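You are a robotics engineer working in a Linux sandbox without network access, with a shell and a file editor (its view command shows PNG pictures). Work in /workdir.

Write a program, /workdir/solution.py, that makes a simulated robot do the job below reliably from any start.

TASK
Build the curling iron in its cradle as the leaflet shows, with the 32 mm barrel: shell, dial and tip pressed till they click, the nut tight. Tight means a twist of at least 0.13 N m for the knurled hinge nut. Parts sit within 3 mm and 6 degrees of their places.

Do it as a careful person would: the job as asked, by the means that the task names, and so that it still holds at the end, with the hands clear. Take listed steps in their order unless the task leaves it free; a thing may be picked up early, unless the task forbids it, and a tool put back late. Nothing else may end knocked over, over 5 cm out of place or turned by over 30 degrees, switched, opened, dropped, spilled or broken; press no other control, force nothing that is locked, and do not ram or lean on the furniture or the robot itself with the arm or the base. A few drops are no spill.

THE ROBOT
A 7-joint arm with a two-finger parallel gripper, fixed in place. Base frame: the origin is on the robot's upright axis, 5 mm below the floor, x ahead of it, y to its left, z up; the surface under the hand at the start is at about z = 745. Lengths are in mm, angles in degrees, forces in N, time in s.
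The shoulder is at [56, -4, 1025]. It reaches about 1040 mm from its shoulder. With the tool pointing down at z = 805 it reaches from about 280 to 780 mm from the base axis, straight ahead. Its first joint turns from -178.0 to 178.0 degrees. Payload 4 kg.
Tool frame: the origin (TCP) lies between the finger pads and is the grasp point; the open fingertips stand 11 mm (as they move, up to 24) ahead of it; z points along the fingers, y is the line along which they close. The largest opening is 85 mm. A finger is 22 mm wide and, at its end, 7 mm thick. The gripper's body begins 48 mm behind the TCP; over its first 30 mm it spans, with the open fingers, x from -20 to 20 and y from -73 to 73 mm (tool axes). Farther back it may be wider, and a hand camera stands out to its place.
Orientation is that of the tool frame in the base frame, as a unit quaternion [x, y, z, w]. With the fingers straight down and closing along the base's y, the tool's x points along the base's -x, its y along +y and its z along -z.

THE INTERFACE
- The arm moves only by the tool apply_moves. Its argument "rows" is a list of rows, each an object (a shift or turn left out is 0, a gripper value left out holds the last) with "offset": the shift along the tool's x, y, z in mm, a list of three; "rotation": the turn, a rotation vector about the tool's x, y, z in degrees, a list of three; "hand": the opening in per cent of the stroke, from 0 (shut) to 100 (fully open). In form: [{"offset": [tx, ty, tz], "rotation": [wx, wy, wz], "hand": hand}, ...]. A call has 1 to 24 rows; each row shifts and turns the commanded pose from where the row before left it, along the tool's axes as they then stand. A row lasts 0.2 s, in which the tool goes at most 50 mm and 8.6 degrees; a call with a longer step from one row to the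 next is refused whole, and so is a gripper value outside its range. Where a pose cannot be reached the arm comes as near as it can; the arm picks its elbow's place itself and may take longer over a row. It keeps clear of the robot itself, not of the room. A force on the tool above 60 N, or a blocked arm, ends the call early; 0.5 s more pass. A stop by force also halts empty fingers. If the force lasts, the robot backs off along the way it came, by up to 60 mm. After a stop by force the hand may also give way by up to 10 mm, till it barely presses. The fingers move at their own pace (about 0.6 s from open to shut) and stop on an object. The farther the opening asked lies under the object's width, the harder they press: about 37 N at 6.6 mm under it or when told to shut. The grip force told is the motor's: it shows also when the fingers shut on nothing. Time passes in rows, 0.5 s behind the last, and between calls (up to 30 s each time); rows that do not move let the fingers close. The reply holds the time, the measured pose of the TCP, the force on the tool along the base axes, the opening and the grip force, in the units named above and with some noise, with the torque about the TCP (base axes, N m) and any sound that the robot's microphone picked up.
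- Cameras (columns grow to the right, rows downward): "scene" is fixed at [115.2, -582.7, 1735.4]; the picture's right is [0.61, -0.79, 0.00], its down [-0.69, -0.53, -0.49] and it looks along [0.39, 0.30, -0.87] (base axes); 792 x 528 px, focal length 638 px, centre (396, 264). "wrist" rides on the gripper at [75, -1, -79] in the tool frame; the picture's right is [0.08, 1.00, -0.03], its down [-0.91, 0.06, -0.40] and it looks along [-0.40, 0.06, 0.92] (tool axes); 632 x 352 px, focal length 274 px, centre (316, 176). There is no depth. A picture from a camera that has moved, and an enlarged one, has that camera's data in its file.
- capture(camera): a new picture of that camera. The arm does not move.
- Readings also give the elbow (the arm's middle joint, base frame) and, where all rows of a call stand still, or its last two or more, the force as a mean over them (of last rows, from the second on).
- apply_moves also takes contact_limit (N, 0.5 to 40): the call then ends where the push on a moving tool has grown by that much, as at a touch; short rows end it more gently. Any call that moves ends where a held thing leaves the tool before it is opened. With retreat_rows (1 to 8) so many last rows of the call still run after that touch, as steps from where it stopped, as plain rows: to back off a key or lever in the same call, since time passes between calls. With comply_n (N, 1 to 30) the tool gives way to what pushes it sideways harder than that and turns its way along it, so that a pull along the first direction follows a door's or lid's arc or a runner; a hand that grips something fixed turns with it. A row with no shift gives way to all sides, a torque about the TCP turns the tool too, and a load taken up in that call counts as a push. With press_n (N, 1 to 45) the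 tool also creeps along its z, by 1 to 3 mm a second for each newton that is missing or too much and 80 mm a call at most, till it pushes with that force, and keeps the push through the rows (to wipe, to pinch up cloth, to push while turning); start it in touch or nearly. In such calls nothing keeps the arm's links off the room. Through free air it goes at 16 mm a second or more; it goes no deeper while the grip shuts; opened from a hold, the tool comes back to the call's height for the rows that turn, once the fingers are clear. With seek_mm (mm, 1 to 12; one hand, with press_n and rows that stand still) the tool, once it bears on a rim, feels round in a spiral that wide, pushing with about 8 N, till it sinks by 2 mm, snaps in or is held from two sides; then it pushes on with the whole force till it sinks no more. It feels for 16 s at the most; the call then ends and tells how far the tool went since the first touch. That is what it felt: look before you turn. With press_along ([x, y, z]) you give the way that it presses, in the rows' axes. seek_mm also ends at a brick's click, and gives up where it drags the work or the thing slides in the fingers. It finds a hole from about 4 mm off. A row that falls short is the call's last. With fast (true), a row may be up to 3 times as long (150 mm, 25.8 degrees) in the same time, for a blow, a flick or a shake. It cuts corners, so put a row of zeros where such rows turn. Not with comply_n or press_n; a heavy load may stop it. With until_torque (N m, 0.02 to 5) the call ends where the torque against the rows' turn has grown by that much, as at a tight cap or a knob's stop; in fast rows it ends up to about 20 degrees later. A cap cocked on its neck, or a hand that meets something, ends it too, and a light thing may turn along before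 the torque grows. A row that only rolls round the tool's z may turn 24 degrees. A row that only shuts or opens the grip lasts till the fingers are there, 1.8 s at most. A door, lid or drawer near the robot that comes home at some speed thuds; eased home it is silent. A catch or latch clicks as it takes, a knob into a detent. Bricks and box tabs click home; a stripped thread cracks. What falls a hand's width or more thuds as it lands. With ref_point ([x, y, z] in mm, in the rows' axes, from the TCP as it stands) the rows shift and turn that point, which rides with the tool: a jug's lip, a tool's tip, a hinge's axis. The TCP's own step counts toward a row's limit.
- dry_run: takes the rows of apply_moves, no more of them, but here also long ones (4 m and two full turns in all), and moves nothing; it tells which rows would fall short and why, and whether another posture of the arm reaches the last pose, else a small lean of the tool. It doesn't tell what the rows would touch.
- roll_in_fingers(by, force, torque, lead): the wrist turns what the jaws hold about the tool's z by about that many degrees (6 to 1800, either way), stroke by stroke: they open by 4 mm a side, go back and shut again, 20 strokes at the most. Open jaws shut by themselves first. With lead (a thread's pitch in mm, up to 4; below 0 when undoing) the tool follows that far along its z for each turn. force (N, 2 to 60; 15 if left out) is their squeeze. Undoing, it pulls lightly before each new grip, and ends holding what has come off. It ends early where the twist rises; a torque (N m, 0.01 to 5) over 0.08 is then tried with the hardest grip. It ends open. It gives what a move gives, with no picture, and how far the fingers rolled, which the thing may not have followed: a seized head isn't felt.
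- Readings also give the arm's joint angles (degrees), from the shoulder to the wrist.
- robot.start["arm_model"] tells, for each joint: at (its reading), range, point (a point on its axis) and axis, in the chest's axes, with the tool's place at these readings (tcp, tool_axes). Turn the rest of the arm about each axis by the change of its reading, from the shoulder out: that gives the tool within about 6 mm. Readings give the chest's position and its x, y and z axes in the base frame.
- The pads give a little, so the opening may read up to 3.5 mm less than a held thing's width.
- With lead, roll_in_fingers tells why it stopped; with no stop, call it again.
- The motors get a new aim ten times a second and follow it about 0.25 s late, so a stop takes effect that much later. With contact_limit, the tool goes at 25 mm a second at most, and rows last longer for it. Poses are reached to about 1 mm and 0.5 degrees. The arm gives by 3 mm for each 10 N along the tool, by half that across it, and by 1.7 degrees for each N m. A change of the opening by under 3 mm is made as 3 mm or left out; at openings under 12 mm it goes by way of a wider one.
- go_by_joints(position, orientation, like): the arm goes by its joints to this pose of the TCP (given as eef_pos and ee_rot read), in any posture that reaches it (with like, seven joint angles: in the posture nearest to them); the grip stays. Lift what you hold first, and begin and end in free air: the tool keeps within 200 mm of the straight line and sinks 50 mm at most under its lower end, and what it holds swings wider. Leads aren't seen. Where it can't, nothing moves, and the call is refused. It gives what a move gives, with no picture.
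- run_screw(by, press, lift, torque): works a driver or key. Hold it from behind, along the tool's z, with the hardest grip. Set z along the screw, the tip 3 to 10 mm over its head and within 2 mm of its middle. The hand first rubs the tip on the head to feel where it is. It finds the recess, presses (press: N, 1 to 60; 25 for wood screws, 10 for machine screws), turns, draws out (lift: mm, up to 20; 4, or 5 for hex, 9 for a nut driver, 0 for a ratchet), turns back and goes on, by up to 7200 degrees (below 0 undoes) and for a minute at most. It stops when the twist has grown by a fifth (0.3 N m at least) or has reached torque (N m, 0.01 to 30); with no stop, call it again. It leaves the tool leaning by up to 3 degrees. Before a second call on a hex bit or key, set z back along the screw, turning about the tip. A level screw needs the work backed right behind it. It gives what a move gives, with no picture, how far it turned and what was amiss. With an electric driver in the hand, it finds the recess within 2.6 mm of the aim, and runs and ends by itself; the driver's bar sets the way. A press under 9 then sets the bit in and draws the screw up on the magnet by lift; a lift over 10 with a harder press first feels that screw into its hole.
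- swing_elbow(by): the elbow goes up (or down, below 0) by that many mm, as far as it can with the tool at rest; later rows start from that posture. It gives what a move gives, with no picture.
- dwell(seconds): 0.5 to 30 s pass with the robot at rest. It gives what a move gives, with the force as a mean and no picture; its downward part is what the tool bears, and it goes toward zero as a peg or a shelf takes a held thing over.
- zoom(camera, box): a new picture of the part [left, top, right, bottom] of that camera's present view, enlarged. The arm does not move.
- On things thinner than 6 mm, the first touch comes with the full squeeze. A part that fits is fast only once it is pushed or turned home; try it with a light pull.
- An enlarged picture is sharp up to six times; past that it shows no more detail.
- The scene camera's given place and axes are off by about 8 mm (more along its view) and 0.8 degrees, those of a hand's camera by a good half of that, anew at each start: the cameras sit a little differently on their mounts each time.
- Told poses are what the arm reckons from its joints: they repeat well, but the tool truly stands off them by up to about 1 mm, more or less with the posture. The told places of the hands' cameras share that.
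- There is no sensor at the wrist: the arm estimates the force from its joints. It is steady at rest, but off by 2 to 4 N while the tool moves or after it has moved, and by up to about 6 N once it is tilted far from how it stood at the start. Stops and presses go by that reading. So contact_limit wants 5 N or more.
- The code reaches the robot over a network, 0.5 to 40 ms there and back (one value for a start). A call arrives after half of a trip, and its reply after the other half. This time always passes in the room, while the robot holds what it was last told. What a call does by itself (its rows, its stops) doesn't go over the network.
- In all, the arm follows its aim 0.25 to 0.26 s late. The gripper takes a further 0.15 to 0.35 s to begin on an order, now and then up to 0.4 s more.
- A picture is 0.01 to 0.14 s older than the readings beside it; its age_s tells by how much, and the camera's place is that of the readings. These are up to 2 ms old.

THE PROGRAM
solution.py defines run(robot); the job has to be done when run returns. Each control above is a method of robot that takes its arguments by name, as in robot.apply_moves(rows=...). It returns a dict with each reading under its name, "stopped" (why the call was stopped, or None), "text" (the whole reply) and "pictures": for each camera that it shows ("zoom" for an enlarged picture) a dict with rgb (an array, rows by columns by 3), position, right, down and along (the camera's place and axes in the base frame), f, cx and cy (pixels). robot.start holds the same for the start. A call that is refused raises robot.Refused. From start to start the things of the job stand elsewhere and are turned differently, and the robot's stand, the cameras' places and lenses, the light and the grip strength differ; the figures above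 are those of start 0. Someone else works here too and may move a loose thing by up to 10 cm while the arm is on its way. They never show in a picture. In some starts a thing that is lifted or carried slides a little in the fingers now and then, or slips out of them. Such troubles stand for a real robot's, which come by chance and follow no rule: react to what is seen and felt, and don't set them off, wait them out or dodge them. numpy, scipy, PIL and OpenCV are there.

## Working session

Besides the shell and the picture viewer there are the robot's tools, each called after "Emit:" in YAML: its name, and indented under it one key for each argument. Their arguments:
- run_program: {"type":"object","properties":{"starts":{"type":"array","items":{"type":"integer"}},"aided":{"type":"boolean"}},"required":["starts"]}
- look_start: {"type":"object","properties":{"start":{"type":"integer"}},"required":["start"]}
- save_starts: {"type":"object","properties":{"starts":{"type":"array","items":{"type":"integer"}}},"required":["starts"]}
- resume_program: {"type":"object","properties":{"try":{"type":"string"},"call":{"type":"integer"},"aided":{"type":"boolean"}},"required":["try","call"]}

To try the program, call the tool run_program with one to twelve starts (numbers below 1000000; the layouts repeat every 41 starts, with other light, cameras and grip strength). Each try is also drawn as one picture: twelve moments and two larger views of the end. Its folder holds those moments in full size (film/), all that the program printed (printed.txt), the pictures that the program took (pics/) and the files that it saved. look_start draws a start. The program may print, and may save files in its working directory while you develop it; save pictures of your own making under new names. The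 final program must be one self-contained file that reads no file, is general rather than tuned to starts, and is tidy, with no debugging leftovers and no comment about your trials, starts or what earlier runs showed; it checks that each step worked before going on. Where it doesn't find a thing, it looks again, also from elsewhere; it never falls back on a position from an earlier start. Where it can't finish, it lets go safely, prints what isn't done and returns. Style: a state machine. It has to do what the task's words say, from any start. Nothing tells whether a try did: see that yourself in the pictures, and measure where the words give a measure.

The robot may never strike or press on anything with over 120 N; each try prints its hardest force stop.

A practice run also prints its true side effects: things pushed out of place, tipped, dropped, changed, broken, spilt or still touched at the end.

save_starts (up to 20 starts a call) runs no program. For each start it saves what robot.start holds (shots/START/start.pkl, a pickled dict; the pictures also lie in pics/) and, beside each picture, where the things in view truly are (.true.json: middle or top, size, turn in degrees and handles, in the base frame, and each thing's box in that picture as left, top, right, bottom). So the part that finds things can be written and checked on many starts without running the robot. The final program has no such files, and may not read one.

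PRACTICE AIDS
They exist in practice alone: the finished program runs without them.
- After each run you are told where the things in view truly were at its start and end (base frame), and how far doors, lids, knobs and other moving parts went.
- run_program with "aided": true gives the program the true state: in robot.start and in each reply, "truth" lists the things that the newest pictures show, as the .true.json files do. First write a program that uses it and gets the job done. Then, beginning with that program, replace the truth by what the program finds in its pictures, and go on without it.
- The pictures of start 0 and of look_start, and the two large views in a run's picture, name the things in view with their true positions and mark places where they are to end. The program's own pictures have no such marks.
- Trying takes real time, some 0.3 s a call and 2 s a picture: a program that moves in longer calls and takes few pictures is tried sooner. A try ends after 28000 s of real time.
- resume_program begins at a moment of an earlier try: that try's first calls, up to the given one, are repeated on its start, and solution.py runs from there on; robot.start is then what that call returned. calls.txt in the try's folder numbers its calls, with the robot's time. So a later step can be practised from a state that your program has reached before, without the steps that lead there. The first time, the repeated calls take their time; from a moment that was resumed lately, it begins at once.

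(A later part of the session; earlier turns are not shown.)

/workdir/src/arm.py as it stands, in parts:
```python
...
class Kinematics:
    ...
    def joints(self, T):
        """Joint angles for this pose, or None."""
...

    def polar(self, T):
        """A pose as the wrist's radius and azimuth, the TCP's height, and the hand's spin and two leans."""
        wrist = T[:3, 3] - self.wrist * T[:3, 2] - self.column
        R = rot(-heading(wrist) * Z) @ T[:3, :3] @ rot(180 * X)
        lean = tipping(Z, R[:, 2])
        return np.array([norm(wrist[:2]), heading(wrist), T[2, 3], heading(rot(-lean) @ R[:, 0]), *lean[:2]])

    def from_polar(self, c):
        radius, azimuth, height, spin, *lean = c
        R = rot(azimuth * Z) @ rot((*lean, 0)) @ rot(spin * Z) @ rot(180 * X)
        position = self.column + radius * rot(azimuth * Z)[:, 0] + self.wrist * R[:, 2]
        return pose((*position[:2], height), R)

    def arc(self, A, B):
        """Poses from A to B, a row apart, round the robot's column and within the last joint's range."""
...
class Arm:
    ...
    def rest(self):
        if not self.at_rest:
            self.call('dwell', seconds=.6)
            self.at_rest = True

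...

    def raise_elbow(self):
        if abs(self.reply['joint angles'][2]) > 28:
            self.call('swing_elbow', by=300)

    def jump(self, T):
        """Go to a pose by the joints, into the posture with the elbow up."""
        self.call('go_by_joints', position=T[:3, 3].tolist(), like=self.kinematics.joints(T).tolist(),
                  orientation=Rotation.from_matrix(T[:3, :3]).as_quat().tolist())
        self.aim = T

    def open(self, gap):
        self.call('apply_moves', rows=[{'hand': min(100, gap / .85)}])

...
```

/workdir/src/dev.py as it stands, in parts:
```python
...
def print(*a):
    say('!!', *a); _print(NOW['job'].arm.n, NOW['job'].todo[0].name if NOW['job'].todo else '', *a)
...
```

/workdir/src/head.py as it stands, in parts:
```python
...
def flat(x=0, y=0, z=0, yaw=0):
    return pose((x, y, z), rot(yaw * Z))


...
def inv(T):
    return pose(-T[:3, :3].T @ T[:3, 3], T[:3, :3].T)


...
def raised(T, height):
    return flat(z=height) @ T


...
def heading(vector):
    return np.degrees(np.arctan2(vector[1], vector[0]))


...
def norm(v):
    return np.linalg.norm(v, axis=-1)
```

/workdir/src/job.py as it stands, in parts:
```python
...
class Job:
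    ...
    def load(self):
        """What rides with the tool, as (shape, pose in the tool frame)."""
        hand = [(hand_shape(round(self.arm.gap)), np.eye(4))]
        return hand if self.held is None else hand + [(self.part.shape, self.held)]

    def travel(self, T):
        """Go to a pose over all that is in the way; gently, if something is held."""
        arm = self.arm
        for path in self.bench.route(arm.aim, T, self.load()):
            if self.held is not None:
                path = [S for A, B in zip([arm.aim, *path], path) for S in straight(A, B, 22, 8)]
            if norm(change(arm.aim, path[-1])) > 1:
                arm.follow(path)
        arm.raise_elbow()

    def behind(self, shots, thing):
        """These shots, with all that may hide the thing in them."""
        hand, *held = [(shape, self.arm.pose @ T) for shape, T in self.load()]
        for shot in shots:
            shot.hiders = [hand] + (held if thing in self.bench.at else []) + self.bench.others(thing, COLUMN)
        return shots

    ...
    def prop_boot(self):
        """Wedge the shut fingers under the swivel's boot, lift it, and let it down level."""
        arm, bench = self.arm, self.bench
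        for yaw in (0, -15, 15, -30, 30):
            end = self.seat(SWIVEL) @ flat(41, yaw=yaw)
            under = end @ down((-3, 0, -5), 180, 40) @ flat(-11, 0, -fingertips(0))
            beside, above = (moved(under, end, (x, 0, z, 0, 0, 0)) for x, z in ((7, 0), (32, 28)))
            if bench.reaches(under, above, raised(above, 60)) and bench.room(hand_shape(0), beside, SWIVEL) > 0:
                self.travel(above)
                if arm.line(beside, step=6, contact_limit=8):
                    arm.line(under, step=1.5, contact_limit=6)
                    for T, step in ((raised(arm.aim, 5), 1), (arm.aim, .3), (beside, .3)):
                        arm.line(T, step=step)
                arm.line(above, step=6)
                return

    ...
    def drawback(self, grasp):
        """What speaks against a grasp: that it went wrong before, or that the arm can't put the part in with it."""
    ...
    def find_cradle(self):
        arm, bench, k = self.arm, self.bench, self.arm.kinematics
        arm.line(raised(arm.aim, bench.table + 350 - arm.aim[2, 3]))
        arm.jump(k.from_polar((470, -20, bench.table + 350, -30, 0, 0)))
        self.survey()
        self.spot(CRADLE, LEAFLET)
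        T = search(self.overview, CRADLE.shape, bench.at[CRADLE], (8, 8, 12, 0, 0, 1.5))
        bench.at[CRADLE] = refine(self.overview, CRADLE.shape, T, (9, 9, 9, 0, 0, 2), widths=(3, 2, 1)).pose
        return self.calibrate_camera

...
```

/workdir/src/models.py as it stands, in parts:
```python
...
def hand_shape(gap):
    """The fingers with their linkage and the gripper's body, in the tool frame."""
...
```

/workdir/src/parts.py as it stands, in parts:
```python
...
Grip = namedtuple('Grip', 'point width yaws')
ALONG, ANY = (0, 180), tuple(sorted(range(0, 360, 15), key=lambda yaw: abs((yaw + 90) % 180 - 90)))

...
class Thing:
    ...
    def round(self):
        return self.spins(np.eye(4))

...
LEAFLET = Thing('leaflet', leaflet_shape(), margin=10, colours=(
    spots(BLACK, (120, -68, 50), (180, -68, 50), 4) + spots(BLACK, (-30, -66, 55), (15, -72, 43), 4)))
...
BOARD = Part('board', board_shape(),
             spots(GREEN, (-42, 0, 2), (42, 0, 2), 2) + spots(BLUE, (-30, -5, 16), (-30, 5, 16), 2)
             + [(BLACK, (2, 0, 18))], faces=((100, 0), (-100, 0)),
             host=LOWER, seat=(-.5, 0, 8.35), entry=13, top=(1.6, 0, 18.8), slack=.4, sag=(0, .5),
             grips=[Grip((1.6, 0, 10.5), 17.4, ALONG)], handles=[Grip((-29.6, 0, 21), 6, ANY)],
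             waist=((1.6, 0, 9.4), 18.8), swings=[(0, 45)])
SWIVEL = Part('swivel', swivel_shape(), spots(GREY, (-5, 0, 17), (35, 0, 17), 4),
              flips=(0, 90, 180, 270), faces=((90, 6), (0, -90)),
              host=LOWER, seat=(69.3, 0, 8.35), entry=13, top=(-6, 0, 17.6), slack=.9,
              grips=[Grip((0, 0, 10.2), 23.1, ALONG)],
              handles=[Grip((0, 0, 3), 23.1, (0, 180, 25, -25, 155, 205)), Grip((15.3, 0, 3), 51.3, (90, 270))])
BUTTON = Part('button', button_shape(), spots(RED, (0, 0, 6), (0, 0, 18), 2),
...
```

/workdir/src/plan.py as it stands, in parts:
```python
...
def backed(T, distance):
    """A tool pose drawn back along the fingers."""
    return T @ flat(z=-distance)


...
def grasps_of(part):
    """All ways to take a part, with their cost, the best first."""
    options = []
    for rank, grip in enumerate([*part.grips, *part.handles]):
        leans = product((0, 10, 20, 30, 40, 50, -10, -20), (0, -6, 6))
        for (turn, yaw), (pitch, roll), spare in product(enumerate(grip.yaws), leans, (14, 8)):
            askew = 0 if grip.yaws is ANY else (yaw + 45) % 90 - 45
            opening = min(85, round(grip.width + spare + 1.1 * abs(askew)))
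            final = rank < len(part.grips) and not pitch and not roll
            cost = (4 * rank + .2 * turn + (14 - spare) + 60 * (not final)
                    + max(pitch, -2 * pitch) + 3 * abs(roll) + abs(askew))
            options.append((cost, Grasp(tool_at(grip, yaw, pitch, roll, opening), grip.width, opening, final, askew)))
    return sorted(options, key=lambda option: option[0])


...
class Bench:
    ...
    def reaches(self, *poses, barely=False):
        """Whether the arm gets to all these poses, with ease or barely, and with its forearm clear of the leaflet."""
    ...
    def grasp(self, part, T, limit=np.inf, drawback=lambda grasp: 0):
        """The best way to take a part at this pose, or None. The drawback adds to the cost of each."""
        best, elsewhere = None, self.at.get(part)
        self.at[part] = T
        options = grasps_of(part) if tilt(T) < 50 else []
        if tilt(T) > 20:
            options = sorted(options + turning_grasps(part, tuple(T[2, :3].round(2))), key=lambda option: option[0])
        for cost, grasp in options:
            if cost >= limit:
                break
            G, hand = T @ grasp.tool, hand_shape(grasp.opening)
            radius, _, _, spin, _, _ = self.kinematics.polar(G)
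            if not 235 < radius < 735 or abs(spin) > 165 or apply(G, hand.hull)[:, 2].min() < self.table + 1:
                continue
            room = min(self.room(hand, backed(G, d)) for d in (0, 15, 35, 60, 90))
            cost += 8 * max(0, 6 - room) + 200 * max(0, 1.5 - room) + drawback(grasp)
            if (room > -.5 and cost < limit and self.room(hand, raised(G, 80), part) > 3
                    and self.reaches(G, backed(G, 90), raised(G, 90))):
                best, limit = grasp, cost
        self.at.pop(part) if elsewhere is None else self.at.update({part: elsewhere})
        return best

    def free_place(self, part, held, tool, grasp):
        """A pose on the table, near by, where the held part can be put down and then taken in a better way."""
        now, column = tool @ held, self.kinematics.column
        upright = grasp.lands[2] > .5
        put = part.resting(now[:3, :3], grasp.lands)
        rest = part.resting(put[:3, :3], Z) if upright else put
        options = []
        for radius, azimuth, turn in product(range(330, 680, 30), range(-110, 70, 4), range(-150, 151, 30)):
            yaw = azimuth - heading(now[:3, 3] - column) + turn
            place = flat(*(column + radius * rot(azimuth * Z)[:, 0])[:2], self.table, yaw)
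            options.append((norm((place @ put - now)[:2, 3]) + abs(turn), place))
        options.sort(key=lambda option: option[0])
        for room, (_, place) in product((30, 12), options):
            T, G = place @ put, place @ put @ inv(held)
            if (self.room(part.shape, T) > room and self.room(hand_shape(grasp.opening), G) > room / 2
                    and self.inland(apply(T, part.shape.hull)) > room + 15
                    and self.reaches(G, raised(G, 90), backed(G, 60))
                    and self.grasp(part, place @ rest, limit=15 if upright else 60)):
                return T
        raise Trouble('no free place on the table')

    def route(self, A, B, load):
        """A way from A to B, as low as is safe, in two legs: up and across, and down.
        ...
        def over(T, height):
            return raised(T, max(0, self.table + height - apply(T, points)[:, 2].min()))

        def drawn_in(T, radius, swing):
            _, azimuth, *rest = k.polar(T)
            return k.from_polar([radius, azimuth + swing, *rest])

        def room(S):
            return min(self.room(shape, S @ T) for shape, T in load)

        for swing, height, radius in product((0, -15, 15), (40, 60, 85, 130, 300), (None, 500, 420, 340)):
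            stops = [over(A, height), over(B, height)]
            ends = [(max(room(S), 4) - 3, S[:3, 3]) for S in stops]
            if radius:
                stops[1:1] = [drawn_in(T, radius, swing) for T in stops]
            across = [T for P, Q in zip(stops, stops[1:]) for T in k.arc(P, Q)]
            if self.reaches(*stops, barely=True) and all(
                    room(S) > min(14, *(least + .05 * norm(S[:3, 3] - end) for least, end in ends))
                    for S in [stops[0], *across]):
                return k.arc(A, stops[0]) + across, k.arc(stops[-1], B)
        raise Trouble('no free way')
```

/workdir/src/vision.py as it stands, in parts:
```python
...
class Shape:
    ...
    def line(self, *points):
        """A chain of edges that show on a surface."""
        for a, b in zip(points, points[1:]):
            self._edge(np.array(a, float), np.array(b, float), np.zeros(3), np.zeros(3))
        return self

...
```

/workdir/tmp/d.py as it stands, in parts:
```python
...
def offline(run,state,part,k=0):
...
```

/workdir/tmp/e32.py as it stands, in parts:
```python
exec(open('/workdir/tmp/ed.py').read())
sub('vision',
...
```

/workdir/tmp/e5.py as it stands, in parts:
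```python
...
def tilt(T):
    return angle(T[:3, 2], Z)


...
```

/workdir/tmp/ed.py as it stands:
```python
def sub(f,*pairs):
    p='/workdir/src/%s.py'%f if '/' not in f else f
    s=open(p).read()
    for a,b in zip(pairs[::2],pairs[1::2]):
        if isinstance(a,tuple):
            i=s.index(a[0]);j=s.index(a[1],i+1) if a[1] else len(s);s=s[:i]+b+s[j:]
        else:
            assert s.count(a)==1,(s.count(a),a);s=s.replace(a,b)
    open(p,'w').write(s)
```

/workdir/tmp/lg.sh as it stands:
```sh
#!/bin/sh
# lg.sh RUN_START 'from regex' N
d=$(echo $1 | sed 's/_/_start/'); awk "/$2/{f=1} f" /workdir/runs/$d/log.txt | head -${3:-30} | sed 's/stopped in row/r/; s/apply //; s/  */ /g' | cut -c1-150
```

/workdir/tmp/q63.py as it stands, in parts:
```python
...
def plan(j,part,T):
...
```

```bash
cd /workdir && cat > tmp/e33.py <<'EOF'
exec(open('/workdir/tmp/ed.py').read())
sub('arm',
'''    def raise_elbow(self):''',
'''    def climb(self, height):
        """Go straight up. With a joint at its end a row falls a little short and ends the call, so ask again."""
        for _ in range(9):
            try:
                return self.line(raised(self.aim, height - self.aim[2, 3]))
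            except Trouble:
                if self.reply['stopped']:
                    raise
        return False

    @property
    def contorted(self):
        """Whether a joint is at its end, or the wrist has flipped over, as it may where it is nearly stretched."""
        return 'out of reach' in self.reply['text'] or self.reply['joint angles'][5] < 0

    def raise_elbow(self):''',
'''    def polar(self, T):''',
'''    def stretches_wrist(self, A, B):
        """Whether the wrist comes so near to straight, on the way from A to B, that it may flip over."""
        bends = [joints[5] for joints in map(self.joints, [A, *self.arc(A, B)]) if joints is not None]
        return min(bends) < min(15, bends[0] - 2)

    def polar(self, T):''')
sub('job',
'''        arm = self.arm
        for path in self.bench.route(''',
'''        arm = self.arm
        if arm.contorted and self.held is None:
            self.unwind()
        for path in self.bench.route(''',
'''    def behind(self, shots, thing):''',
'''    def unwind(self):
        """Go high up, and there into the usual posture."""
        arm, k, height = self.arm, self.arm.kinematics, self.bench.table + 350
        arm.climb(height)
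        arm.jump(k.from_polar((470, k.polar(arm.aim)[1], height, -30, 0, 0)))

    def behind(self, shots, thing):''',
'''        arm, bench, k = self.arm, self.bench, self.arm.kinematics
        arm.line(raised(arm.aim, bench.table + 350 - arm.aim[2, 3]))
        arm.jump(k.from_polar((470, -20, bench.table + 350, -30, 0, 0)))
''','''        arm, bench = self.arm, self.bench
        self.unwind()
''',
'''        arm = self.arm
        if self.held is not None:
            arm.rest()''','''        arm = self.arm
        if arm.contorted:
            self.unwind()
        if self.held is not None:
            arm.rest()''')
sub('plan',
'''                    and self.reaches(G, raised(G, 90), backed(G, 60))
''','''                    and self.reaches(G, raised(G, 90), backed(G, 60))
                    and (room < 30 or not self.kinematics.stretches_wrist(tool, backed(G, 30)))
''',
'''            room = min(self.room(hand, backed(G, d)) for d in (0, 15, 35, 60, 90))
            cost += 8 * max(0, 6 - room) + 200 * max(0, 1.5 - room) + drawback(grasp)
''','''            way = [backed(G, distance) for distance in (0, 15, 35, 60, 90)]
            room = min(self.room(hand, S) for S in way)
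            cost += 8 * max(0, 6 - room) + 200 * max(0, 1.5 - room) + drawback(grasp)
            if 2 - LEAFLET.margin < room < 0 and cost < limit:      # at a pinch, the hand passes close by the leaflet
                room = min(self.room(hand, S, LEAFLET) for S in way)
''')
sub('parts',
'''              handles=[Grip((0, 0, 3), 23.1, (0, 180, 25, -25, 155, 205)), Grip((15.3, 0, 3), 51.3, (90, 270))])''',
'''              handles=[Grip((0, 0, 3), 23.1, ASLANT), Grip((33, 0, 2), 17, ASLANT), Grip((15.3, 0, 3), 51.3, (90, 270))])''',
'''ALONG, ANY = (0, 180), tuple(sorted(range(0, 360, 15), key=lambda yaw: abs((yaw + 90) % 180 - 90)))''',
'''ALONG, ASLANT = (0, 180), (0, 180, 25, -25, 155, 205)
ANY = tuple(sorted(range(0, 360, 15), key=lambda yaw: abs((yaw + 90) % 180 - 90)))''')
EOF
python3 tmp/e33.py && cat > tmp/q64.py <<'EOF'
import sys;sys.argv=['x'];exec(open('/workdir/tmp/q63.py').read().split("if __name__")[0])
for run,part in (('067_31',SWIVEL),('067_39',BOARD)):
    j=offline(run,'approach',part.name);b=j.bench;T=b.at[part]
    print(plan(j,part,T));g=j.grasp;G=T@g.tool
    print(b.kinematics.polar(G),g[1:],g.tool[:3,3],[b.room(hand_shape(g.opening),backed(G,d)) for d in (0,15,35,60,90)])
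EOF
python3 tmp/q64.py; python3 tmp/q63.py '[2,38,27,57,116,154,181,226,229,230,373,428,470,490,495,622,628,648,647,717,726,791]'
```

```text
('handle', (20, 2))
[651.26 -50.11 774.37  47.18  39.71 -30.81] (17, 52, False, 25, array([0., 0., 1.])) [23.91 -5.86 28.03] [np.float64(2.0145344618559946), np.float64(3.8493868952134846), np.float64(4.765937228780842), np.float64(14.503302621274646), np.float64(40.29207078069305)]
('handle SINGULAR', (-20, 4))
[670.49 -75.29 782.84 -11.83  -8.2  -39.15] (6, 20, False, 0, array([0., 0., 1.])) [-25.     7.96  46.69] [60.0, 60.0, 60.0, 60.0, 60.0]
2 063_259 nut ('handle SINGULAR', (0, 1)) 878 [521.  33.  53.]
38 067_39 board ('handle SINGULAR', (-37, 5)) 915 [ 405. -123.  178.]
27 065_296 lower shell ('handle SINGULAR', (-1, 10)) 880 [454.  60.   2.]
116 067_39 board ('handle SINGULAR', (-31, 3)) 914 [ 315.  -72. -157.]
57 064_287 lower shell ('handle SINGULAR', (-2, 8)) 866 [404. -75. -27.]
181 065_294 dial ('final SINGULAR', (8, 0)) 271 [ -58. -509.  144.]
226 065_300 nut ('handle SINGULAR', (1, 1)) 910 [498.  89. 112.]
229 065_303 upper shell ('handle', (20, 0)) 849 [ 430. -105.   62.]
154 067_31 swivel ('handle SINGULAR', (-10, 1)) 888 [290.  -1.  43.]
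230 065_329 upper shell ('handle', (32, 1)) 855 [369.  29.  -0.]
373 064_291 upper shell ('handle', (35, 1)) 885 [416. -80. -19.]
470 063_259 nut ('handle', (17, 1)) 826 [425.  36.  69.]
490 064_291 upper shell ('handle', (41, 1)) 872 [406. -89. -10.]
428 067_39 board ('handle SINGULAR', (-18, 4)) 904 [ 435. -158.  152.]
622 067_31 swivel ('NOGRASP', 0) 847 [244. -22.  82.]
628 063_261 lower shell ('handle', (28, 1)) 859 [ 319.  -36. -156.]
648 065_293 lower shell ('handle', (24, 1)) 887 [ 385.   80. -104.]
495 065_296 lower shell ('handle SINGULAR', (7, 9)) 813 [460. -13.  48.]
647 064_292 lower shell ('handle SINGULAR', (-19, 8)) 911 [531. -43. 131.]
717 064_271 lower shell ('handle', (15, 9)) 868 [392.  58.  80.]
726 065_293 lower shell ('handle SINGULAR', (-19, 10)) 822 [ 278.   62. -108.]
791 063_268 lower shell ('handle SINGULAR', (7, 8)) 851 [326.  13. 174.]
Counter({'handle SINGULAR': 12, 'handle': 8, 'final SINGULAR': 1, 'NOGRASP': 1})
```

```bash
cd /workdir && cat > tmp/e34.py <<'EOF'
exec(open('/workdir/tmp/ed.py').read())
sub('plan',
'''                    and (room < 30 or not self.kinematics.stretches_wrist(tool, backed(G, 30)))
''','''                    and (anyhow or not self.kinematics.stretches_wrist(tool, backed(G, 30)))
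''',
'''for room, (_, place) in product((30, 12), options):''','''for (room, anyhow), (_, place) in product(((30, False), (12, False), (12, True)), options):''',
'''            cost += 8 * max(0, 6 - room) + 200 * max(0, 1.5 - room) + drawback(grasp)
            if 2 - LEAFLET.margin < room < 0 and cost < limit:      # at a pinch, the hand passes close by the leaflet
                room = min(self.room(hand, S, LEAFLET) for S in way)
''','''            cost += 8 * max(0, 6 - room)
            if -7.5 < room < 1.5:       # at a pinch, the hand may pass closer by the leaflet
                room = min(room + 7, *(self.room(hand, S, LEAFLET) for S in way))
            cost += 200 * max(0, 1.5 - room) + drawback(grasp)
''',
'(0, -6, 6))','(0, -6, 6, -20, 20))')
sub('parts','''handles=[Grip((0, 0, 3), 23.1, ASLANT), Grip((33, 0, 2), 17, ASLANT), Grip((15.3, 0, 3), 51.3, (90, 270))])''',
'''handles=[Grip((0, 0, 3), 23.1, ASLANT), Grip((33, 0, 2), 17, ASLANT),
                       Grip((15.3, 0, 3), 51.3, (90, 270))])''')
EOF
python3 tmp/e34.py; python3 tmp/q64.py; python3 tmp/q63.py '[2,38,27,57,116,154,181,226,229,230,373,428,470,490,495,622,628,648,647,717,726,791]'; tmp/lg.sh 067_30 'APPROACH dial' 45
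```

```text
('handle', (26, 3))
[701.32 -37.39 781.41  96.65   2.32 -19.87] (51.3, 65, False, 0, array([0., 0., 1.])) [11.97  0.   35.07] [np.float64(1.686759057933159), np.float64(6.212402480028402), np.float64(12.07966371131181), np.float64(17.137195577643098), np.float64(23.617257028588114)]
('handle SINGULAR', (-20, 4))
[670.49 -75.29 782.84 -11.83  -8.2  -39.15] (6, 20, False, 0, array([0., 0., 1.])) [-25.     7.96  46.69] [60.0, 60.0, 60.0, 60.0, 60.0]
2 063_259 nut ('handle SINGULAR', (0, 1)) 878 [521.  33.  53.]
38 067_39 board ('handle SINGULAR', (-37, 5)) 915 [ 405. -123.  178.]
27 065_296 lower shell ('handle', (41, 11)) 880 [454.  60.   2.]
57 064_287 lower shell ('handle SINGULAR', (-2, 9)) 866 [404. -75. -27.]
116 067_39 board ('handle SINGULAR', (-31, 3)) 914 [ 315.  -72. -157.]
181 065_294 dial ('final SINGULAR', (8, 0)) 271 [ -58. -509.  144.]
154 067_31 swivel ('handle SINGULAR', (-10, 2)) 888 [290.  -1.  43.]
226 065_300 nut ('handle SINGULAR', (1, 0)) 910 [498.  89. 112.]
229 065_303 upper shell ('handle', (20, 0)) 849 [ 430. -105.   62.]
230 065_329 upper shell ('handle', (32, 1)) 855 [369.  29.  -0.]
373 064_291 upper shell ('handle', (35, 1)) 885 [416. -80. -19.]
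470 063_259 nut ('handle', (17, 1)) 826 [425.  36.  69.]
490 064_291 upper shell ('handle', (41, 1)) 872 [406. -89. -10.]
428 067_39 board ('handle SINGULAR', (-18, 4)) 904 [ 435. -158.  152.]
622 067_31 swivel ('NOGRASP', 0) 847 [244. -22.  82.]
628 063_261 lower shell ('handle', (28, 1)) 859 [ 319.  -36. -156.]
648 065_293 lower shell ('handle', (24, 1)) 887 [ 385.   80. -104.]
495 065_296 lower shell ('handle', (31, 9)) 813 [460. -13.  48.]
647 064_292 lower shell ('handle SINGULAR', (-19, 8)) 911 [531. -43. 131.]
717 064_271 lower shell ('handle', (15, 9)) 868 [392.  58.  80.]
726 065_293 lower shell ('handle SINGULAR', (-19, 9)) 822 [ 278.   62. -108.]
791 063_268 lower shell ('handle SINGULAR', (7, 8)) 851 [326.  13. 174.]
Counter({'handle SINGULAR': 10, 'handle': 10, 'final SINGULAR': 1, 'NOGRASP': 1})
477 t567 cpu55 APPROACH dial 
 #88 sight dial 1 0.95 [ 0.03 0.61 -0. -0. -0. -0. ]
483 t578 cpu56 APPROACH dial 
 #89 sight dial 1 1.00 [ 0.01 0.05 0.01 0. -0. 0. ]
 #90 sight dial 1 0.99 [-0.17 0.04 -0.03 -0. -0. 0. ]
490 t585 cpu56 TAKE dial polar [475. -19. 759. 110. -0. -0.] final True opening 36 width 21.5
 495 F [-0.62, 1.16, 0.48] gap 21.6 
 #91 sight_held dial 1 0.96 [-0.46 -0.05 0. -0. -0. -0. ]
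 #92 sight_held dial 1 0.97 [-0.84 -0.08 0.69 0. 3.41 0. ]
498 t592 cpu56 CARRY dial 
 #93 sight_held dial 1 0.98 [-0.16 -0.02 0. -0. 0. -0. ]
 #94 sight_held dial 1 0.96 [-0.35 -0.03 0.6 -0. 3.34 0. ]
 #95 sight_cradle cradle 1 0.96 [-0.17 0.28 -0.02 0. 0. 0.02]
 #96 sight_host peg dial 1 1.00 [ 0.24 0.6 0. -0. 0. -0. ]
505 t601 cpu57 INSERT dial 
 508 6 err [-0.15 0.54 1.09] rot [-0. -0. 0.] F [-1.1, 0.9, 4.2] gap 21.6 
508 t606 cpu57 PRESS dial 
 509 12 err [0.07 0.59 0.99] rot [0.2 0.1 0. ] F [-1.2, 1.1, 1.6] gap 21.6 r 7 
 510 20 err [ 0.08 0.73 -1.41] rot [0.6 0.1 0. ] F [0.0, 0.7, 2.5] gap 21.6 r 11 
 511 30 err [ 0.08 0.73 -1.51] rot [0.5 0. 0. ] F [-0.7, 0.8, 2.4] gap 21.6 r 13 
 512 40 err [ 0.51 0.83 -1.71] rot [0.5 0. 0. ] F [-0.9, 0.6, 5.0] gap 21.6 r 16 
512 t617 cpu57 RELEASE dial 
516 t621 cpu57 CHECK dial 
 521 6 err [-0.64 0.65 12.79] rot [ 0.1 -0.1 30. ] F [1.4, 1.0, 1.7] gap 0.0 r 12 
 522 30 err [-0.68 1.01 11.79] rot [ 0.4 -0.2 29.9] F [0.4, 0.7, 4.2] gap 0.0 r 13 heard: snap
 #97 sight_cradle cradle 1 0.98 [ 0.02 0.08 0.28 0. 0. -0.04]
 #98 sight_built dial 2 0.96 [ 0.16 0.29 -0.61 0.52 0.45 -0. ]
 #99 sight_built dial 2 0.99 [ 0.65 0.02 -0.68 -0.28 -1.63 -0.01]
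531 t642 cpu57 INSPECT clamp 
531 t642 cpu57 APPROACH clamp 
 #100 sight clamp 3 0.85 [ 0.8 -1.72 -0.07 0. 0. 0.07]
 #101 sight clamp 3 0.92 [-0.05 0.07 0.02 0. 0. -0.04]
544 t653 cpu57 TAKE clamp polar [372. -49. 759. -66. -0. -0.] final True opening 19 width 5.4
 547 F [0.25, 0.07, -0.59] gap 5.5 
 #102 sight_held clamp 3 0.94 [ 0.36 -0.38 -0.17 -0.41 -0.13 -0.3 ]
 #103 sight_held clamp 3 0.92 [ 0.02 0.16 -0.09 -1.71 -0.6 -0.19]
552 t659 cpu58 CARRY clamp 
 #104 sight_held clamp 3 0.92 [-0.15 -0.12 -0.03 -0.03 0.01 -0.14]
 #105 sight_held clamp 3 0.92 [-0.28 0.1 -0. -0.59 -0.12 -0.1 ]
 #106 sight_cradle cradle 1 0.97 [ 0.22 -0.2 -0.16 0. 0. -0.03]
 #107 sight_host peg clamp 1 0.97 [ 0.42 -0.03 0. -0. 0. -0. ]
561 t667 cpu58 INSERT clamp 
 567 6 err [ 0.41 -0.16 11.32] rot [-0.2 -0.2 0.2] F [-0.2, 0.6, 0.3] gap 5.5 
567 t676 cpu58 LAY clamp 
 #108 sight_held clamp 3 0.93 [ 0.07 -0.04 -0.06 0. 0.06 -0.07]
```

```bash
cd /workdir && python3 - <<'EOF'
exec(open('/workdir/tmp/ed.py').read())
sub('plan','3 * abs(roll)','roll ** 2 / 2')
EOF
cat > tmp/q65.py <<'EOF'
import sys;sys.argv=['x'];exec(open('/workdir/tmp/q63.py').read().split("if __name__")[0])
for run,part in (('067_31',SWIVEL),('067_39',BOARD)):
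    j=offline(run,'approach',part.name);b=j.bench;T=b.at[part];k=b.kinematics
    print(plan(j,part,T));g=j.grasp;G=T@g.tool;A=raised(G,25)
    print(b.kinematics.polar(G),g[1:],g.tool[:3,3],np.array([b.room(hand_shape(g.opening),backed(G,d)) for d in (0,15,35,60,90)]))
    B=b.free_place(part,j.held,A,g)@inv(j.held);print(k.stretches_wrist(A,backed(B,30)))
    p=b.route(A,raised(B,20),j.load())
    for S in (p[0]+p[1])[::2]+[B,backed(B,60)]: print(k.polar(S).round(),k.joints(S).round())
EOF
python3 tmp/q65.py
```

```text
('handle', (27, 2))
[690.2  -40.33 784.67  10.65   9.36 -18.63] (23.1, 31, False, 0, array([0., 0., 1.])) [-4.66 -1.43 38.33] [-3.22 -2.4   4.45 15.11 23.23]
False
[690. -40. 825.  11.   9. -19.] [-41.  67.  -1.  38. -10.  57.  15.]
[616. -42. 825.  11.  10. -19.] [-43.  55.  -2.  65. -11.  42.  19.]
[541. -43. 825.  12.  10. -18.] [-45.  46.  -3.  85. -14.  32.  23.]
[541. -43. 785.  12.  10. -18.] [-45.  50.  -4.  86. -15.  27.  24.]
[522. -44. 841.  13.  10. -18.] [-46.  43.  -3.  88. -15.  32.  24.]
('handle SINGULAR', (-20, 4))
[670.49 -75.29 782.84 -11.83  -8.2  -39.15] (6, 20, False, 0, array([0., 0., 1.])) [-25.     7.96  46.69] [60. 60. 60. 60. 60.]
False
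[670. -75. 843. -12.  -8. -39.] [-74.  65.   3.  48.  11.  28. -20.]
[588. -75. 843. -12.  -8. -39.] [-72.  54.   6.  74.  14.  13. -26.]
[505. -75. 843. -12.  -8. -39.] [-68.  46.  12.  94.  16.   2. -29.]
[423. -75. 843. -12.  -8. -39.] [-63.  40.  19. 111.  17.  -9. -32.]
[340. -75. 843. -12.  -8. -39.] [-57.  35.  25. 127.  15. -20. -31.]
[340. -67. 843. -18. -11. -37.] [-43.  36.  33. 127.  22. -17. -44.]
[340. -58. 843. -23. -15. -35.] [-30.  37.  39. 127.  29. -15. -56.]
[340. -50. 843. -29. -18. -33.] [-17.  39.  46. 127.  39. -14. -72.]
[340. -42. 843. -35. -21. -31.] [ -5.  42.  53. 127.  51. -14. -89.]
[340. -33. 843. -40. -24. -28.] [   8.   46.   62.  128.   65.  -17. -110.]
[340. -25. 843. -46. -28. -26.] [  -5.   34.   27.  127.  115.   13. -159.]
[340. -16. 843. -52. -31. -24.] [   1.   35.   24.  127.  105.   17. -154.]
[377. -12. 843. -55. -33. -23.] [   4.   37.   23.  120.   89.   19. -140.]
[450. -12. 843. -55. -33. -23.] [  -0.   42.   18.  106.   66.   22. -115.]
[450. -12. 783. -55. -33. -23.] [   6.   51.   28.  107.   76.   13. -132.]
[429.  -8. 829. -59. -34. -21.] [   5.   42.   19.  110.   72.   22. -126.]
```

```bash
cd /workdir && cat > tmp/e35.py <<'EOF'
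exec(open('/workdir/tmp/ed.py').read())
sub('arm',('    def stretches_wrist','    def polar'),
'''    def stretches_wrist(self, path, *ends):
        """Whether a leaning hand comes so near to in line with the forearm on this path, nearer than at these ends,
        that the wrist may flip over.
        """
        def least_bend(poses):
            postures = (self.joints(T) for T in poses if tilt(T) < 169)
            return min((joints[5] for joints in postures if joints is not None), default=90)

        return least_bend(path) < min(15, least_bend(ends) - 2)

''')
sub('plan','self.kinematics.stretches_wrist(tool, backed(G, 30)))','k.stretches_wrist(k.arc(tool, G), tool))',
'''        now, column = tool @ held, self.kinematics.column
''','''        now, k = tool @ held, self.kinematics
''','heading(now[:3, 3] - column)','heading(now[:3, 3] - k.column)','flat(*(column + radius','flat(*(k.column + radius',
'''        for swing, height, radius in product((0, -15, 15), (40, 60, 85, 130, 300), (None, 500, 420, 340)):
''','''        detours = product((False, True), (0, -15, 15), (40, 60, 85, 130, 300), (None, 500, 420, 340))
        for anyhow, swing, height, radius in detours:
''',
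'''            if self.reaches(*stops, barely=True) and all(
                    room(S) > min(14, *(least + .05 * norm(S[:3, 3] - end) for least, end in ends))
                    for S in [stops[0], *across]):
''','''            clear = (room(S) > min(14, *(least + .05 * norm(S[:3, 3] - end) for least, end in ends))
                     for S in [stops[0], *across])
            if self.reaches(*stops, barely=True) and all(clear) and (anyhow or not k.stretches_wrist(across, A, B)):
''')
EOF
python3 tmp/e35.py; sed -i 's/;print(k.stretches_wrist(A,backed(B,30)))//' tmp/q65.py; python3 tmp/q65.py; python3 tmp/q63.py '[2,38,27,57,116,154,181,226,229,230,373,428,470,490,495,622,628,648,647,717,726,791]' | grep -v "'handle'"; grep -h -A6 'PRESS dial' runs/06[345]*/log.txt | grep -v -e RELEASE -e CHECK -e '#' | cut -c1-120 | head -120
```

```text
('handle', (27, 2))
[690.2  -40.33 784.67  10.65   9.36 -18.63] (23.1, 31, False, 0, array([0., 0., 1.])) [-4.66 -1.43 38.33] [-3.22 -2.4   4.45 15.11 23.23]
[690. -40. 825.  11.   9. -19.] [-41.  67.  -1.  38. -10.  57.  15.]
[616. -42. 825.  11.  10. -19.] [-43.  55.  -2.  65. -11.  42.  19.]
[541. -43. 825.  12.  10. -18.] [-45.  46.  -3.  85. -14.  32.  23.]
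[541. -43. 785.  12.  10. -18.] [-45.  50.  -4.  86. -15.  27.  24.]
[522. -44. 841.  13.  10. -18.] [-46.  43.  -3.  88. -15.  32.  24.]
('handle', (19, 6))
[670.49 -75.29 782.84 -11.83  -8.2  -39.15] (6, 20, False, 0, array([0., 0., 1.])) [-25.     7.96  46.69] [60. 60. 60. 60. 60.]
[670. -75. 838. -12.  -8. -39.] [-74.  65.   3.  48.  11.  28. -20.]
[665. -72. 868. -13.  -9. -39.] [-71.  62.   3.  49.  12.  30. -22.]
[654. -67. 868. -16. -11. -38.] [-65.  60.   4.  53.  14.  30. -27.]
[643. -61. 868. -19. -12. -37.] [-59.  58.   5.  57.  17.  29. -32.]
[631. -56. 868. -22. -14. -36.] [-53.  57.   5.  61.  19.  28. -37.]
[620. -50. 868. -25. -16. -34.] [-47.  55.   6.  64.  22.  28. -42.]
[609. -44. 868. -27. -17. -33.] [-41.  54.   7.  67.  25.  28. -47.]
[598. -39. 868. -30. -19. -32.] [-35.  52.   8.  70.  27.  27. -52.]
[587. -33. 868. -33. -20. -31.] [-29.  51.   8.  73.  30.  27. -58.]
[575. -28. 868. -36. -22. -30.] [-23.  50.   9.  76.  33.  27. -63.]
[564. -22. 868. -39. -24. -29.] [-17.  48.  10.  79.  36.  27. -68.]
[553. -16. 868. -42. -25. -28.] [-11.  47.  10.  82.  39.  27. -74.]
[542. -11. 868. -45. -27. -27.] [ -4.  46.  11.  85.  42.  28. -79.]
[531.  -5. 868. -47. -29. -26.] [  2.  45.  12.  87.  46.  28. -85.]
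[520.   1. 868. -50. -30. -25.] [  8.  44.  12.  90.  49.  28. -91.]
[508.   6. 868. -53. -32. -24.] [ 14.  44.  13.  93.  52.  29. -96.]
[508.   6. 803. -53. -32. -24.] [  17.   51.   18.   94.   58.   21. -107.]
[508.   6. 783. -53. -32. -24.] [  18.   54.   20.   94.   59.   19. -110.]
[486.  10. 829. -57. -33. -22.] [  20.   46.   16.   99.   59.   25. -110.]
38 067_39 board ('handle SINGULAR', (2, 6)) 915 [ 405. -123.  178.]
181 065_294 dial ('final SINGULAR', (8, 0)) 271 [ -58. -509.  144.]
622 067_31 swivel ('NOGRASP', 0) 847 [244. -22.  82.]
647 064_292 lower shell ('handle SINGULAR', (-19, 11)) 911 [531. -43. 131.]
726 065_293 lower shell ('handle SINGULAR', (-19, 11)) 822 [ 278.   62. -108.]
791 063_268 lower shell ('handle SINGULAR', (7, 10)) 851 [326.  13. 174.]
564 t671 cpu63 PRESS dial 
      565 apply 12 err [-0.74  0.61 -0.65] rot [-0.  -0.3  0. ] F [-0.2, -1.0, 1.7] gap 21.6 stopped in row 8 heard: sna
--
547 t659 cpu57 PRESS dial 
      548 apply 12 err [-0.1   0.19 -0.99] rot [0.  0.1 0. ] F [1.4, -0.7, 1.5] gap 21.6 stopped in row 7 heard: snap
--
498 t623 cpu52 PRESS dial 
      499 apply 12 err [-0.13  0.71  1.1 ] rot [ 0.1 -0.1 -0.5] F [-1.4, 0.5, 2.6] gap 21.4 stopped in row 6 
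      500 apply 20 err [0.08 0.8  1.  ] rot [ 0.1 -0.1 -0.5] F [-0.4, 1.1, 4.5] gap 21.4 stopped in row 9 
      501 apply 30 err [ 0.16  0.49 -0.1 ] rot [ 0.1 -0.1 -0.3] F [-1.1, 0.9, 3.6] gap 21.4 stopped in row 12 heard: sna
--
481 t599 cpu51 PRESS dial 
      482 apply 12 err [-0.    0.41 -0.55] rot [ 0.4 -0.1  0.2] F [1.4, 0.2, 0.9] gap 21.6 stopped in row 6 heard: snap
--
510 t611 cpu52 PRESS dial 
      511 apply 12 err [-0.39  1.53 -0.03] rot [0.2 0.  0.1] F [0.1, -1.4, 0.6] gap 21.6 stopped in row 8 heard: snap
--
529 t630 cpu53 PRESS dial 
      530 apply 12 err [0.26 0.7  0.75] rot [ 0.3  0.1 -0.4] F [-0.2, 2.6, 3.1] gap 21.8 stopped in row 7 
      531 apply 20 err [ 0.55  0.99 -0.55] rot [ 0.8  0.2 -0.4] F [0.4, 2.6, 2.7] gap 21.8 stopped in row 10 heard: snap
--
483 t576 cpu54 PRESS dial 
      484 apply 12 err [0.03 1.26 0.74] rot [-0.  -0.3  0.1] F [1.2, -0.9, 1.9] gap 21.6 stopped in row 6 
      485 apply 20 err [0.03 1.26 0.74] rot [ 0.6 -0.5  0.1] F [0.7, -0.8, 2.7] gap 21.6 stopped in row 9 
      486 apply 30 err [-0.02  1.46  0.64] rot [ 0.5 -0.1  0.2] F [-0.1, -0.9, 3.0] gap 21.6 stopped in row 13 
      487 apply 40 err [-0.31  1.39 -0.56] rot [-0.  -0.1 -0.3] F [-1.2, 0.0, 3.1] gap 21.6 stopped in row 17 heard: sna
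--
506 t623 cpu56 PRESS dial 
      507 apply 12 err [0.02 1.03 1.06] rot [ 0.2  0.4 -0. ] F [0.0, 0.2, 3.3] gap 21.4 stopped in row 7 
      508 apply 20 err [-0.45  0.81  1.06] rot [ 0.2  0.4 -0. ] F [1.2, 0.3, 3.3] gap 21.4 stopped in row 10 
      509 apply 30 err [ 0.1   1.09 -0.04] rot [ 0.2  0.3 -0. ] F [1.0, 0.1, 4.1] gap 21.4 stopped in row 14 heard: snap
--
468 t575 cpu54 PRESS dial 
      469 apply 12 err [ 0.62  1.35 -0.57] rot [ 0.5 -0.1  0.2] F [0.1, -0.7, 0.9] gap 21.6 stopped in row 5 heard: snap
--
482 t590 cpu53 PRESS dial 
      483 apply 12 err [ 0.06  0.55 -0.  ] rot [-0.  -0.  -0.1] F [1.9, 0.7, -1.3] gap 21.5 stopped in row 7 heard: snap
--
574 t716 cpu69 PRESS dial 
      575 apply 12 err [0.56 0.8  0.83] rot [0.2 0.1 0. ] F [0.4, 0.1, 3.5] gap 21.8 stopped in row 7 
      576 apply 20 err [0.21 0.9  0.73] rot [0.3 0.  0. ] F [0.1, 0.1, 3.7] gap 21.8 stopped in row 10 
      577 apply 30 err [ 0.47  0.59 -0.47] rot [ 0.2 -0.1  0. ] F [-0.7, 1.1, 2.1] gap 21.8 stopped in row 13 heard: sna
--
460 t529 cpu49 PRESS dial 
      461 apply 12 err [-0.14  1.28  0.45] rot [-0.   0.2  0. ] F [-1.2, 0.6, 3.4] gap 21.6 stopped in row 6 
      462 apply 20 err [-0.14  1.28  0.45] rot [0.3 0.2 0. ] F [-1.4, 0.2, 3.3] gap 21.6 stopped in row 10 
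      463 apply 30 err [-0.26  1.09 -0.95] rot [-0. -0.  0.] F [-2.6, -0.2, 4.6] gap 21.6 stopped in row 13 heard: snap
--
469 t580 cpu54 PRESS dial 
      470 apply 12 err [ 0.15  0.6  -0.22] rot [ 0.1  0.1 -0.1] F [-1.0, -2.1, 2.2] gap 21.6 stopped in row 7 heard: sna
--
604 t688 cpu53 PRESS dial 
      605 apply 12 err [0.17 0.24 0.11] rot [ 0.1  0.1 -0.1] F [0.1, 0.4, 0.9] gap 21.6 stopped in row 7 heard: snap
--
483 t615 cpu53 PRESS dial 
      484 apply 12 err [ 0.08  0.51 -0.4 ] rot [-0.2  0.2 -0.1] F [0.8, 0.8, 1.0] gap 21.7 stopped in row 6 heard: snap
--
518 t643 cpu54 PRESS dial 
      519 apply 12 err [0.2  1.08 1.77] rot [ 0.2 -0.4 -0.3] F [-1.6, 0.7, 3.5] gap 21.6 stopped in row 6 
      520 apply 20 err [0.34 1.08 1.67] rot [ 0.2 -0.4 -0.3] F [-1.6, 0.2, 3.8] gap 21.6 stopped in row 8 
      521 apply 30 err [0.41 1.01 1.47] rot [ 0.4 -0.3 -0.2] F [-0.8, 0.6, 5.2] gap 21.6 stopped in row 12 
      522 apply 40 err [ 0.55  1.02 -0.13] rot [ 0.1 -0.1 -0.2] F [-1.1, 1.6, 4.7] gap 21.6 stopped in row 16 heard: sna
--
483 t601 cpu50 PRESS dial 
      484 apply 12 err [ 0.06  0.06 -0.27] rot [-0.1 -0.2  0. ] F [-0.1, 0.9, 2.3] gap 21.4 stopped in row 7 heard: snap
--
523 t656 cpu65 PRESS dial 
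      524 apply 12 err [0.23 0.59 0.61] rot [ 0.  -0.2 -0.3] F [-1.8, 0.6, 3.0] gap 21.6 stopped in row 7 
      525 apply 20 err [0.24 0.49 0.51] rot [ 0.2 -0.2 -0.3] F [-2.7, 2.8, 3.4] gap 21.6 stopped in row 10 
      526 apply 30 err [ 0.33 -0.1  -0.59] rot [ 0.2 -0.1 -0.3] F [-2.8, 1.3, 2.1] gap 21.6 stopped in row 14 heard: sna
--
684 t789 cpu98 PRESS dial 
      685 apply 12 err [-0.04  0.7  -0.64] rot [ 0.2 -0.1  0.2] F [0.6, -0.2, 2.7] gap 21.7 stopped in row 7 
      686 apply 20 err [-0.14  0.9  -0.64] rot [ 0.3 -0.2  0.2] F [0.1, 0.4, 4.2] gap 21.7 stopped in row 9 
      687 apply 30 err [-0.15  1.   -2.14] rot [0.3 0.  0.2] F [-0.6, 2.6, 4.4] gap 21.7 stopped in row 11 heard: snap
--
468 t573 cpu50 PRESS dial 
      469 apply 12 err [-0.24  0.04 -1.12] rot [ 0.3 -0.2 -0.3] F [-0.3, 0.6, 3.7] gap 21.6 stopped in row 6 
      470 apply 20 err [-0.43 -0.17 -2.12] rot [ 0.3 -0.2 -0.3] F [0.7, 0.1, 2.1] gap 21.6 stopped in row 9 heard: snap
--
474 t574 cpu55 PRESS dial 
      475 apply 12 err [0.07 1.4  0.34] rot [ 0.3 -0.   0.1] F [2.3, 0.0, 1.3] gap 21.6 stopped in row 8 
      476 apply 20 err [ 0.12  1.32 -0.96] rot [ 0.1 -0.1  0.1] F [2.4, 0.5, 2.8] gap 21.6 stopped in row 9 heard: snap
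--
550 t657 cpu54 PRESS dial 
      551 apply 12 err [-0.31  1.25  1.  ] rot [ 0.5  0.  -0. ] F [0.9, 1.3, 1.6] gap 21.6 stopped in row 7 
      552 apply 20 err [-0.4   1.05  1.  ] rot [-0.  -0.1  0.1] F [0.5, 1.3, 1.7] gap 21.6 stopped in row 10 
      553 apply 30 err [ 0.19  1.28 -0.2 ] rot [ 0.4 -0.3 -0. ] F [0.0, 1.3, 1.1] gap 21.6 stopped in row 13 heard: snap
--
525 t670 cpu63 PRESS dial 
      526 apply 12 err [ 0.63  0.56 -0.26] rot [ 0.3 -0.2 -0.1] F [-1.8, -1.0, 1.4] gap 21.6 stopped in row 7 heard: sna
--
648 t771 cpu66 PRESS dial 
      649 apply 12 err [0.38 0.68 0.88] rot [-0.2 -0.4 -0. ] F [-0.7, 0.8, 2.8] gap 21.6 stopped in row 5 
      650 apply 20 err [0.25 0.75 0.88] rot [-0.2 -0.4  0. ] F [-0.8, 0.8, 2.9] gap 21.6 stopped in row 9 
      651 apply 30 err [0.3  0.56 0.78] rot [ 0.  -0.3 -0.2] F [-1.9, 0.1, 3.5] gap 21.6 stopped in row 12 
      652 apply 40 err [ 0.53  0.1  -0.32] rot [ 0.  -0.3 -0.4] F [-1.9, -0.5, 4.5] gap 21.6 stopped in row 16 heard: sn
--
522 t628 cpu59 PRESS dial 
      523 apply 12 err [-0.01  0.75  0.78] rot [ 0.2 -0.2  0.2] F [-0.5, -0.4, 1.1] gap 21.6 stopped in row 7 
      524 apply 20 err [-0.14  0.42 -0.22] rot [ 0.1 -0.1  0.2] F [-0.6, -0.4, 1.4] gap 21.6 stopped in row 9 heard: sna
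--
507 t634 cpu58 PRESS dial 
      508 apply 12 err [0.29 1.2  0.96] rot [0.6 0.1 0.1] F [-0.1, 0.1, 1.5] gap 21.6 stopped in row 7 
      509 apply 20 err [0.27 1.06 0.86] rot [0.3 0.  0.1] F [0.2, -0.1, 2.7] gap 21.6 stopped in row 10 
      510 apply 30 err [ 0.73  1.29 -0.24] rot [0.1 0.1 0.3] F [-0.4, 0.6, 2.6] gap 21.6 stopped in row 15 heard: snap
--
505 t618 cpu65 PRESS dial 
      506 apply 12 err [-0.06  0.72  0.59] rot [-0.  -0.  -0.2] F [-0.8, 0.2, 1.5] gap 21.6 stopped in row 7 
      507 apply 20 err [-0.08  0.41 -0.11] rot [-0.1  0.  -0.2] F [-2.6, -0.5, 0.8] gap 21.6 stopped in row 10 heard: sn
--
485 t585 cpu58 PRESS dial 
      486 apply 12 err [0.46 0.26 1.01] rot [0.4 0.  0.3] F [-1.5, -0.5, 3.1] gap 21.6 stopped in row 8 
      487 apply 20 err [ 0.3   0.14 -0.19] rot [ 0.1 -0.1  0.3] F [-1.1, -1.4, 3.2] gap 21.6 stopped in row 11 heard: sn
--
526 t621 cpu56 PRESS dial 
      527 apply 12 err [-0.02  0.45  0.17] rot [-0.1 -0.1 -0.4] F [0.7, 0.6, 2.2] gap 21.4 stopped in row 6 heard: snap
--
502 t627 cpu59 PRESS dial 
      503 apply 12 err [0.46 0.78 0.59] rot [ 0.   0.1 -0.1] F [-0.2, 0.7, 0.3] gap 21.6 stopped in row 7 
```

```bash
cd /workdir && cat tmp/q26.py; python3 tmp/q26.py '06[3457]*' | cut -c1-220; grep -A3 'CHECK dial' runs/0[56]*/log.txt | grep snap | cut -c1-140
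```

```text
exec(open('/workdir/tmp/d.py').read())
# final true poses relative to the lower shell
N=['medium barrel','control board','cord swivel','power button','upper handle shell','heat dial','iron clamp','knurled hinge nut','cool tip'];R={n:[] for n in N};runs=[]
for d in sorted(glob.glob('runs/'+sys.argv[1])):
    if 'is built' not in open(d+'/printed.txt').read(): continue
    run=os.path.basename(d).replace('_start','_');tr={}
    for e in load_log(run):
        for t in e['truth'] or []: tr[t['name']]=t
    lo=tr['lower handle shell'];F=inv(flat(*lo['centre'],lo['yaw']));runs.append(run)
    for n in N: t=tr[n];R[n].append([*apply(F,t['centre']),wrap(t['yaw']-lo['yaw']),t['tilt']])
for n in N:
    A=np.array(R[n]);m=np.median(A,0);dev=A-m;k=norm(dev[:,:3]).argmax()
    print(n[-6:],m[:3].round(1),'max dev',abs(dev[:,:3]).max(0).round(1),runs[k],'yaw',(A[:,3].min(),A[:,3].max()) if n.split()[-1] in('board','swivel','shell','dial','clamp') else '','tilt',''.join('%d'%abs(x-90*(m[4]>45)) for x in A[:,4]))
barrel [-143.9   -0.4   -7. ] max dev [1.  1.6 1. ] 065_295 yaw  tilt 0000000000000000000000000000000000000
 board [13.4  0.7  1. ] max dev [1.  1.3 1. ] 063_267 yaw (np.float64(-1.0), np.float64(1.0)) tilt 0000000000000000000000000000000000000
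swivel [99.2  0.8 -8. ] max dev [2.1 1.6 1. ] 065_294 yaw (np.float64(0.0), np.float64(2.0)) tilt 3023334321240000032313430421303342132
button [43.6  0.9  5. ] max dev [1.1 1.2 0. ] 064_266 yaw  tilt 1010000000000000000000001000000000010
 shell [14.   0.1  1. ] max dev [1.  0.9 1. ] 063_268 yaw (np.float64(-1.0), np.float64(1.0)) tilt 0000000000000000000000000000000000000
t dial [-16.2   0.7  17. ] max dev [1.3 0.9 0. ] 063_267 yaw (np.float64(-1.0), np.float64(5.0)) tilt 0000000000000000000000000000000000000
 clamp [-66.4 -16.7   2. ] max dev [1.3 1.5 0. ] 064_271 yaw (np.float64(-1.0), np.float64(0.0)) tilt 2110101211110111101101110110110110111
ge nut [-88.    0.2  21. ] max dev [0.9 1.5 1. ] 065_298 yaw  tilt 0000000000000000000000000000000000000
ol tip [-243.6   -0.7   -7. ] max dev [1.4 2.6 1. ] 065_297 yaw  tilt 0000000000000000000000000000000000000
runs/052_start140/log.txt-      605 apply 30 err [-0.14  1.28 11.12] rot [ -0.1  -0.3 104.5] F [-0.5, -1.5, 3.1] gap 0.0 stopped in row 13 h
runs/053_start140/log.txt-      939 apply 30 err [-0.35 -0.06 12.34] rot [  0.1  -0.3 104.9] F [0.8, 0.5, 4.7] gap 0.0 stopped in row 13 hea
runs/057_start219/log.txt-      492 apply 30 err [-0.6   0.73 11.51] rot [ 0.2  0.  -0.1] F [-1.0, -0.7, 3.2] gap 0.0 stopped in row 12 hear
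runs/067_start30/log.txt-      522 apply 30 err [-0.68  1.01 11.79] rot [ 0.4 -0.2 29.9] F [0.4, 0.7, 4.2] gap 0.0 stopped in row 13 heard: 
```

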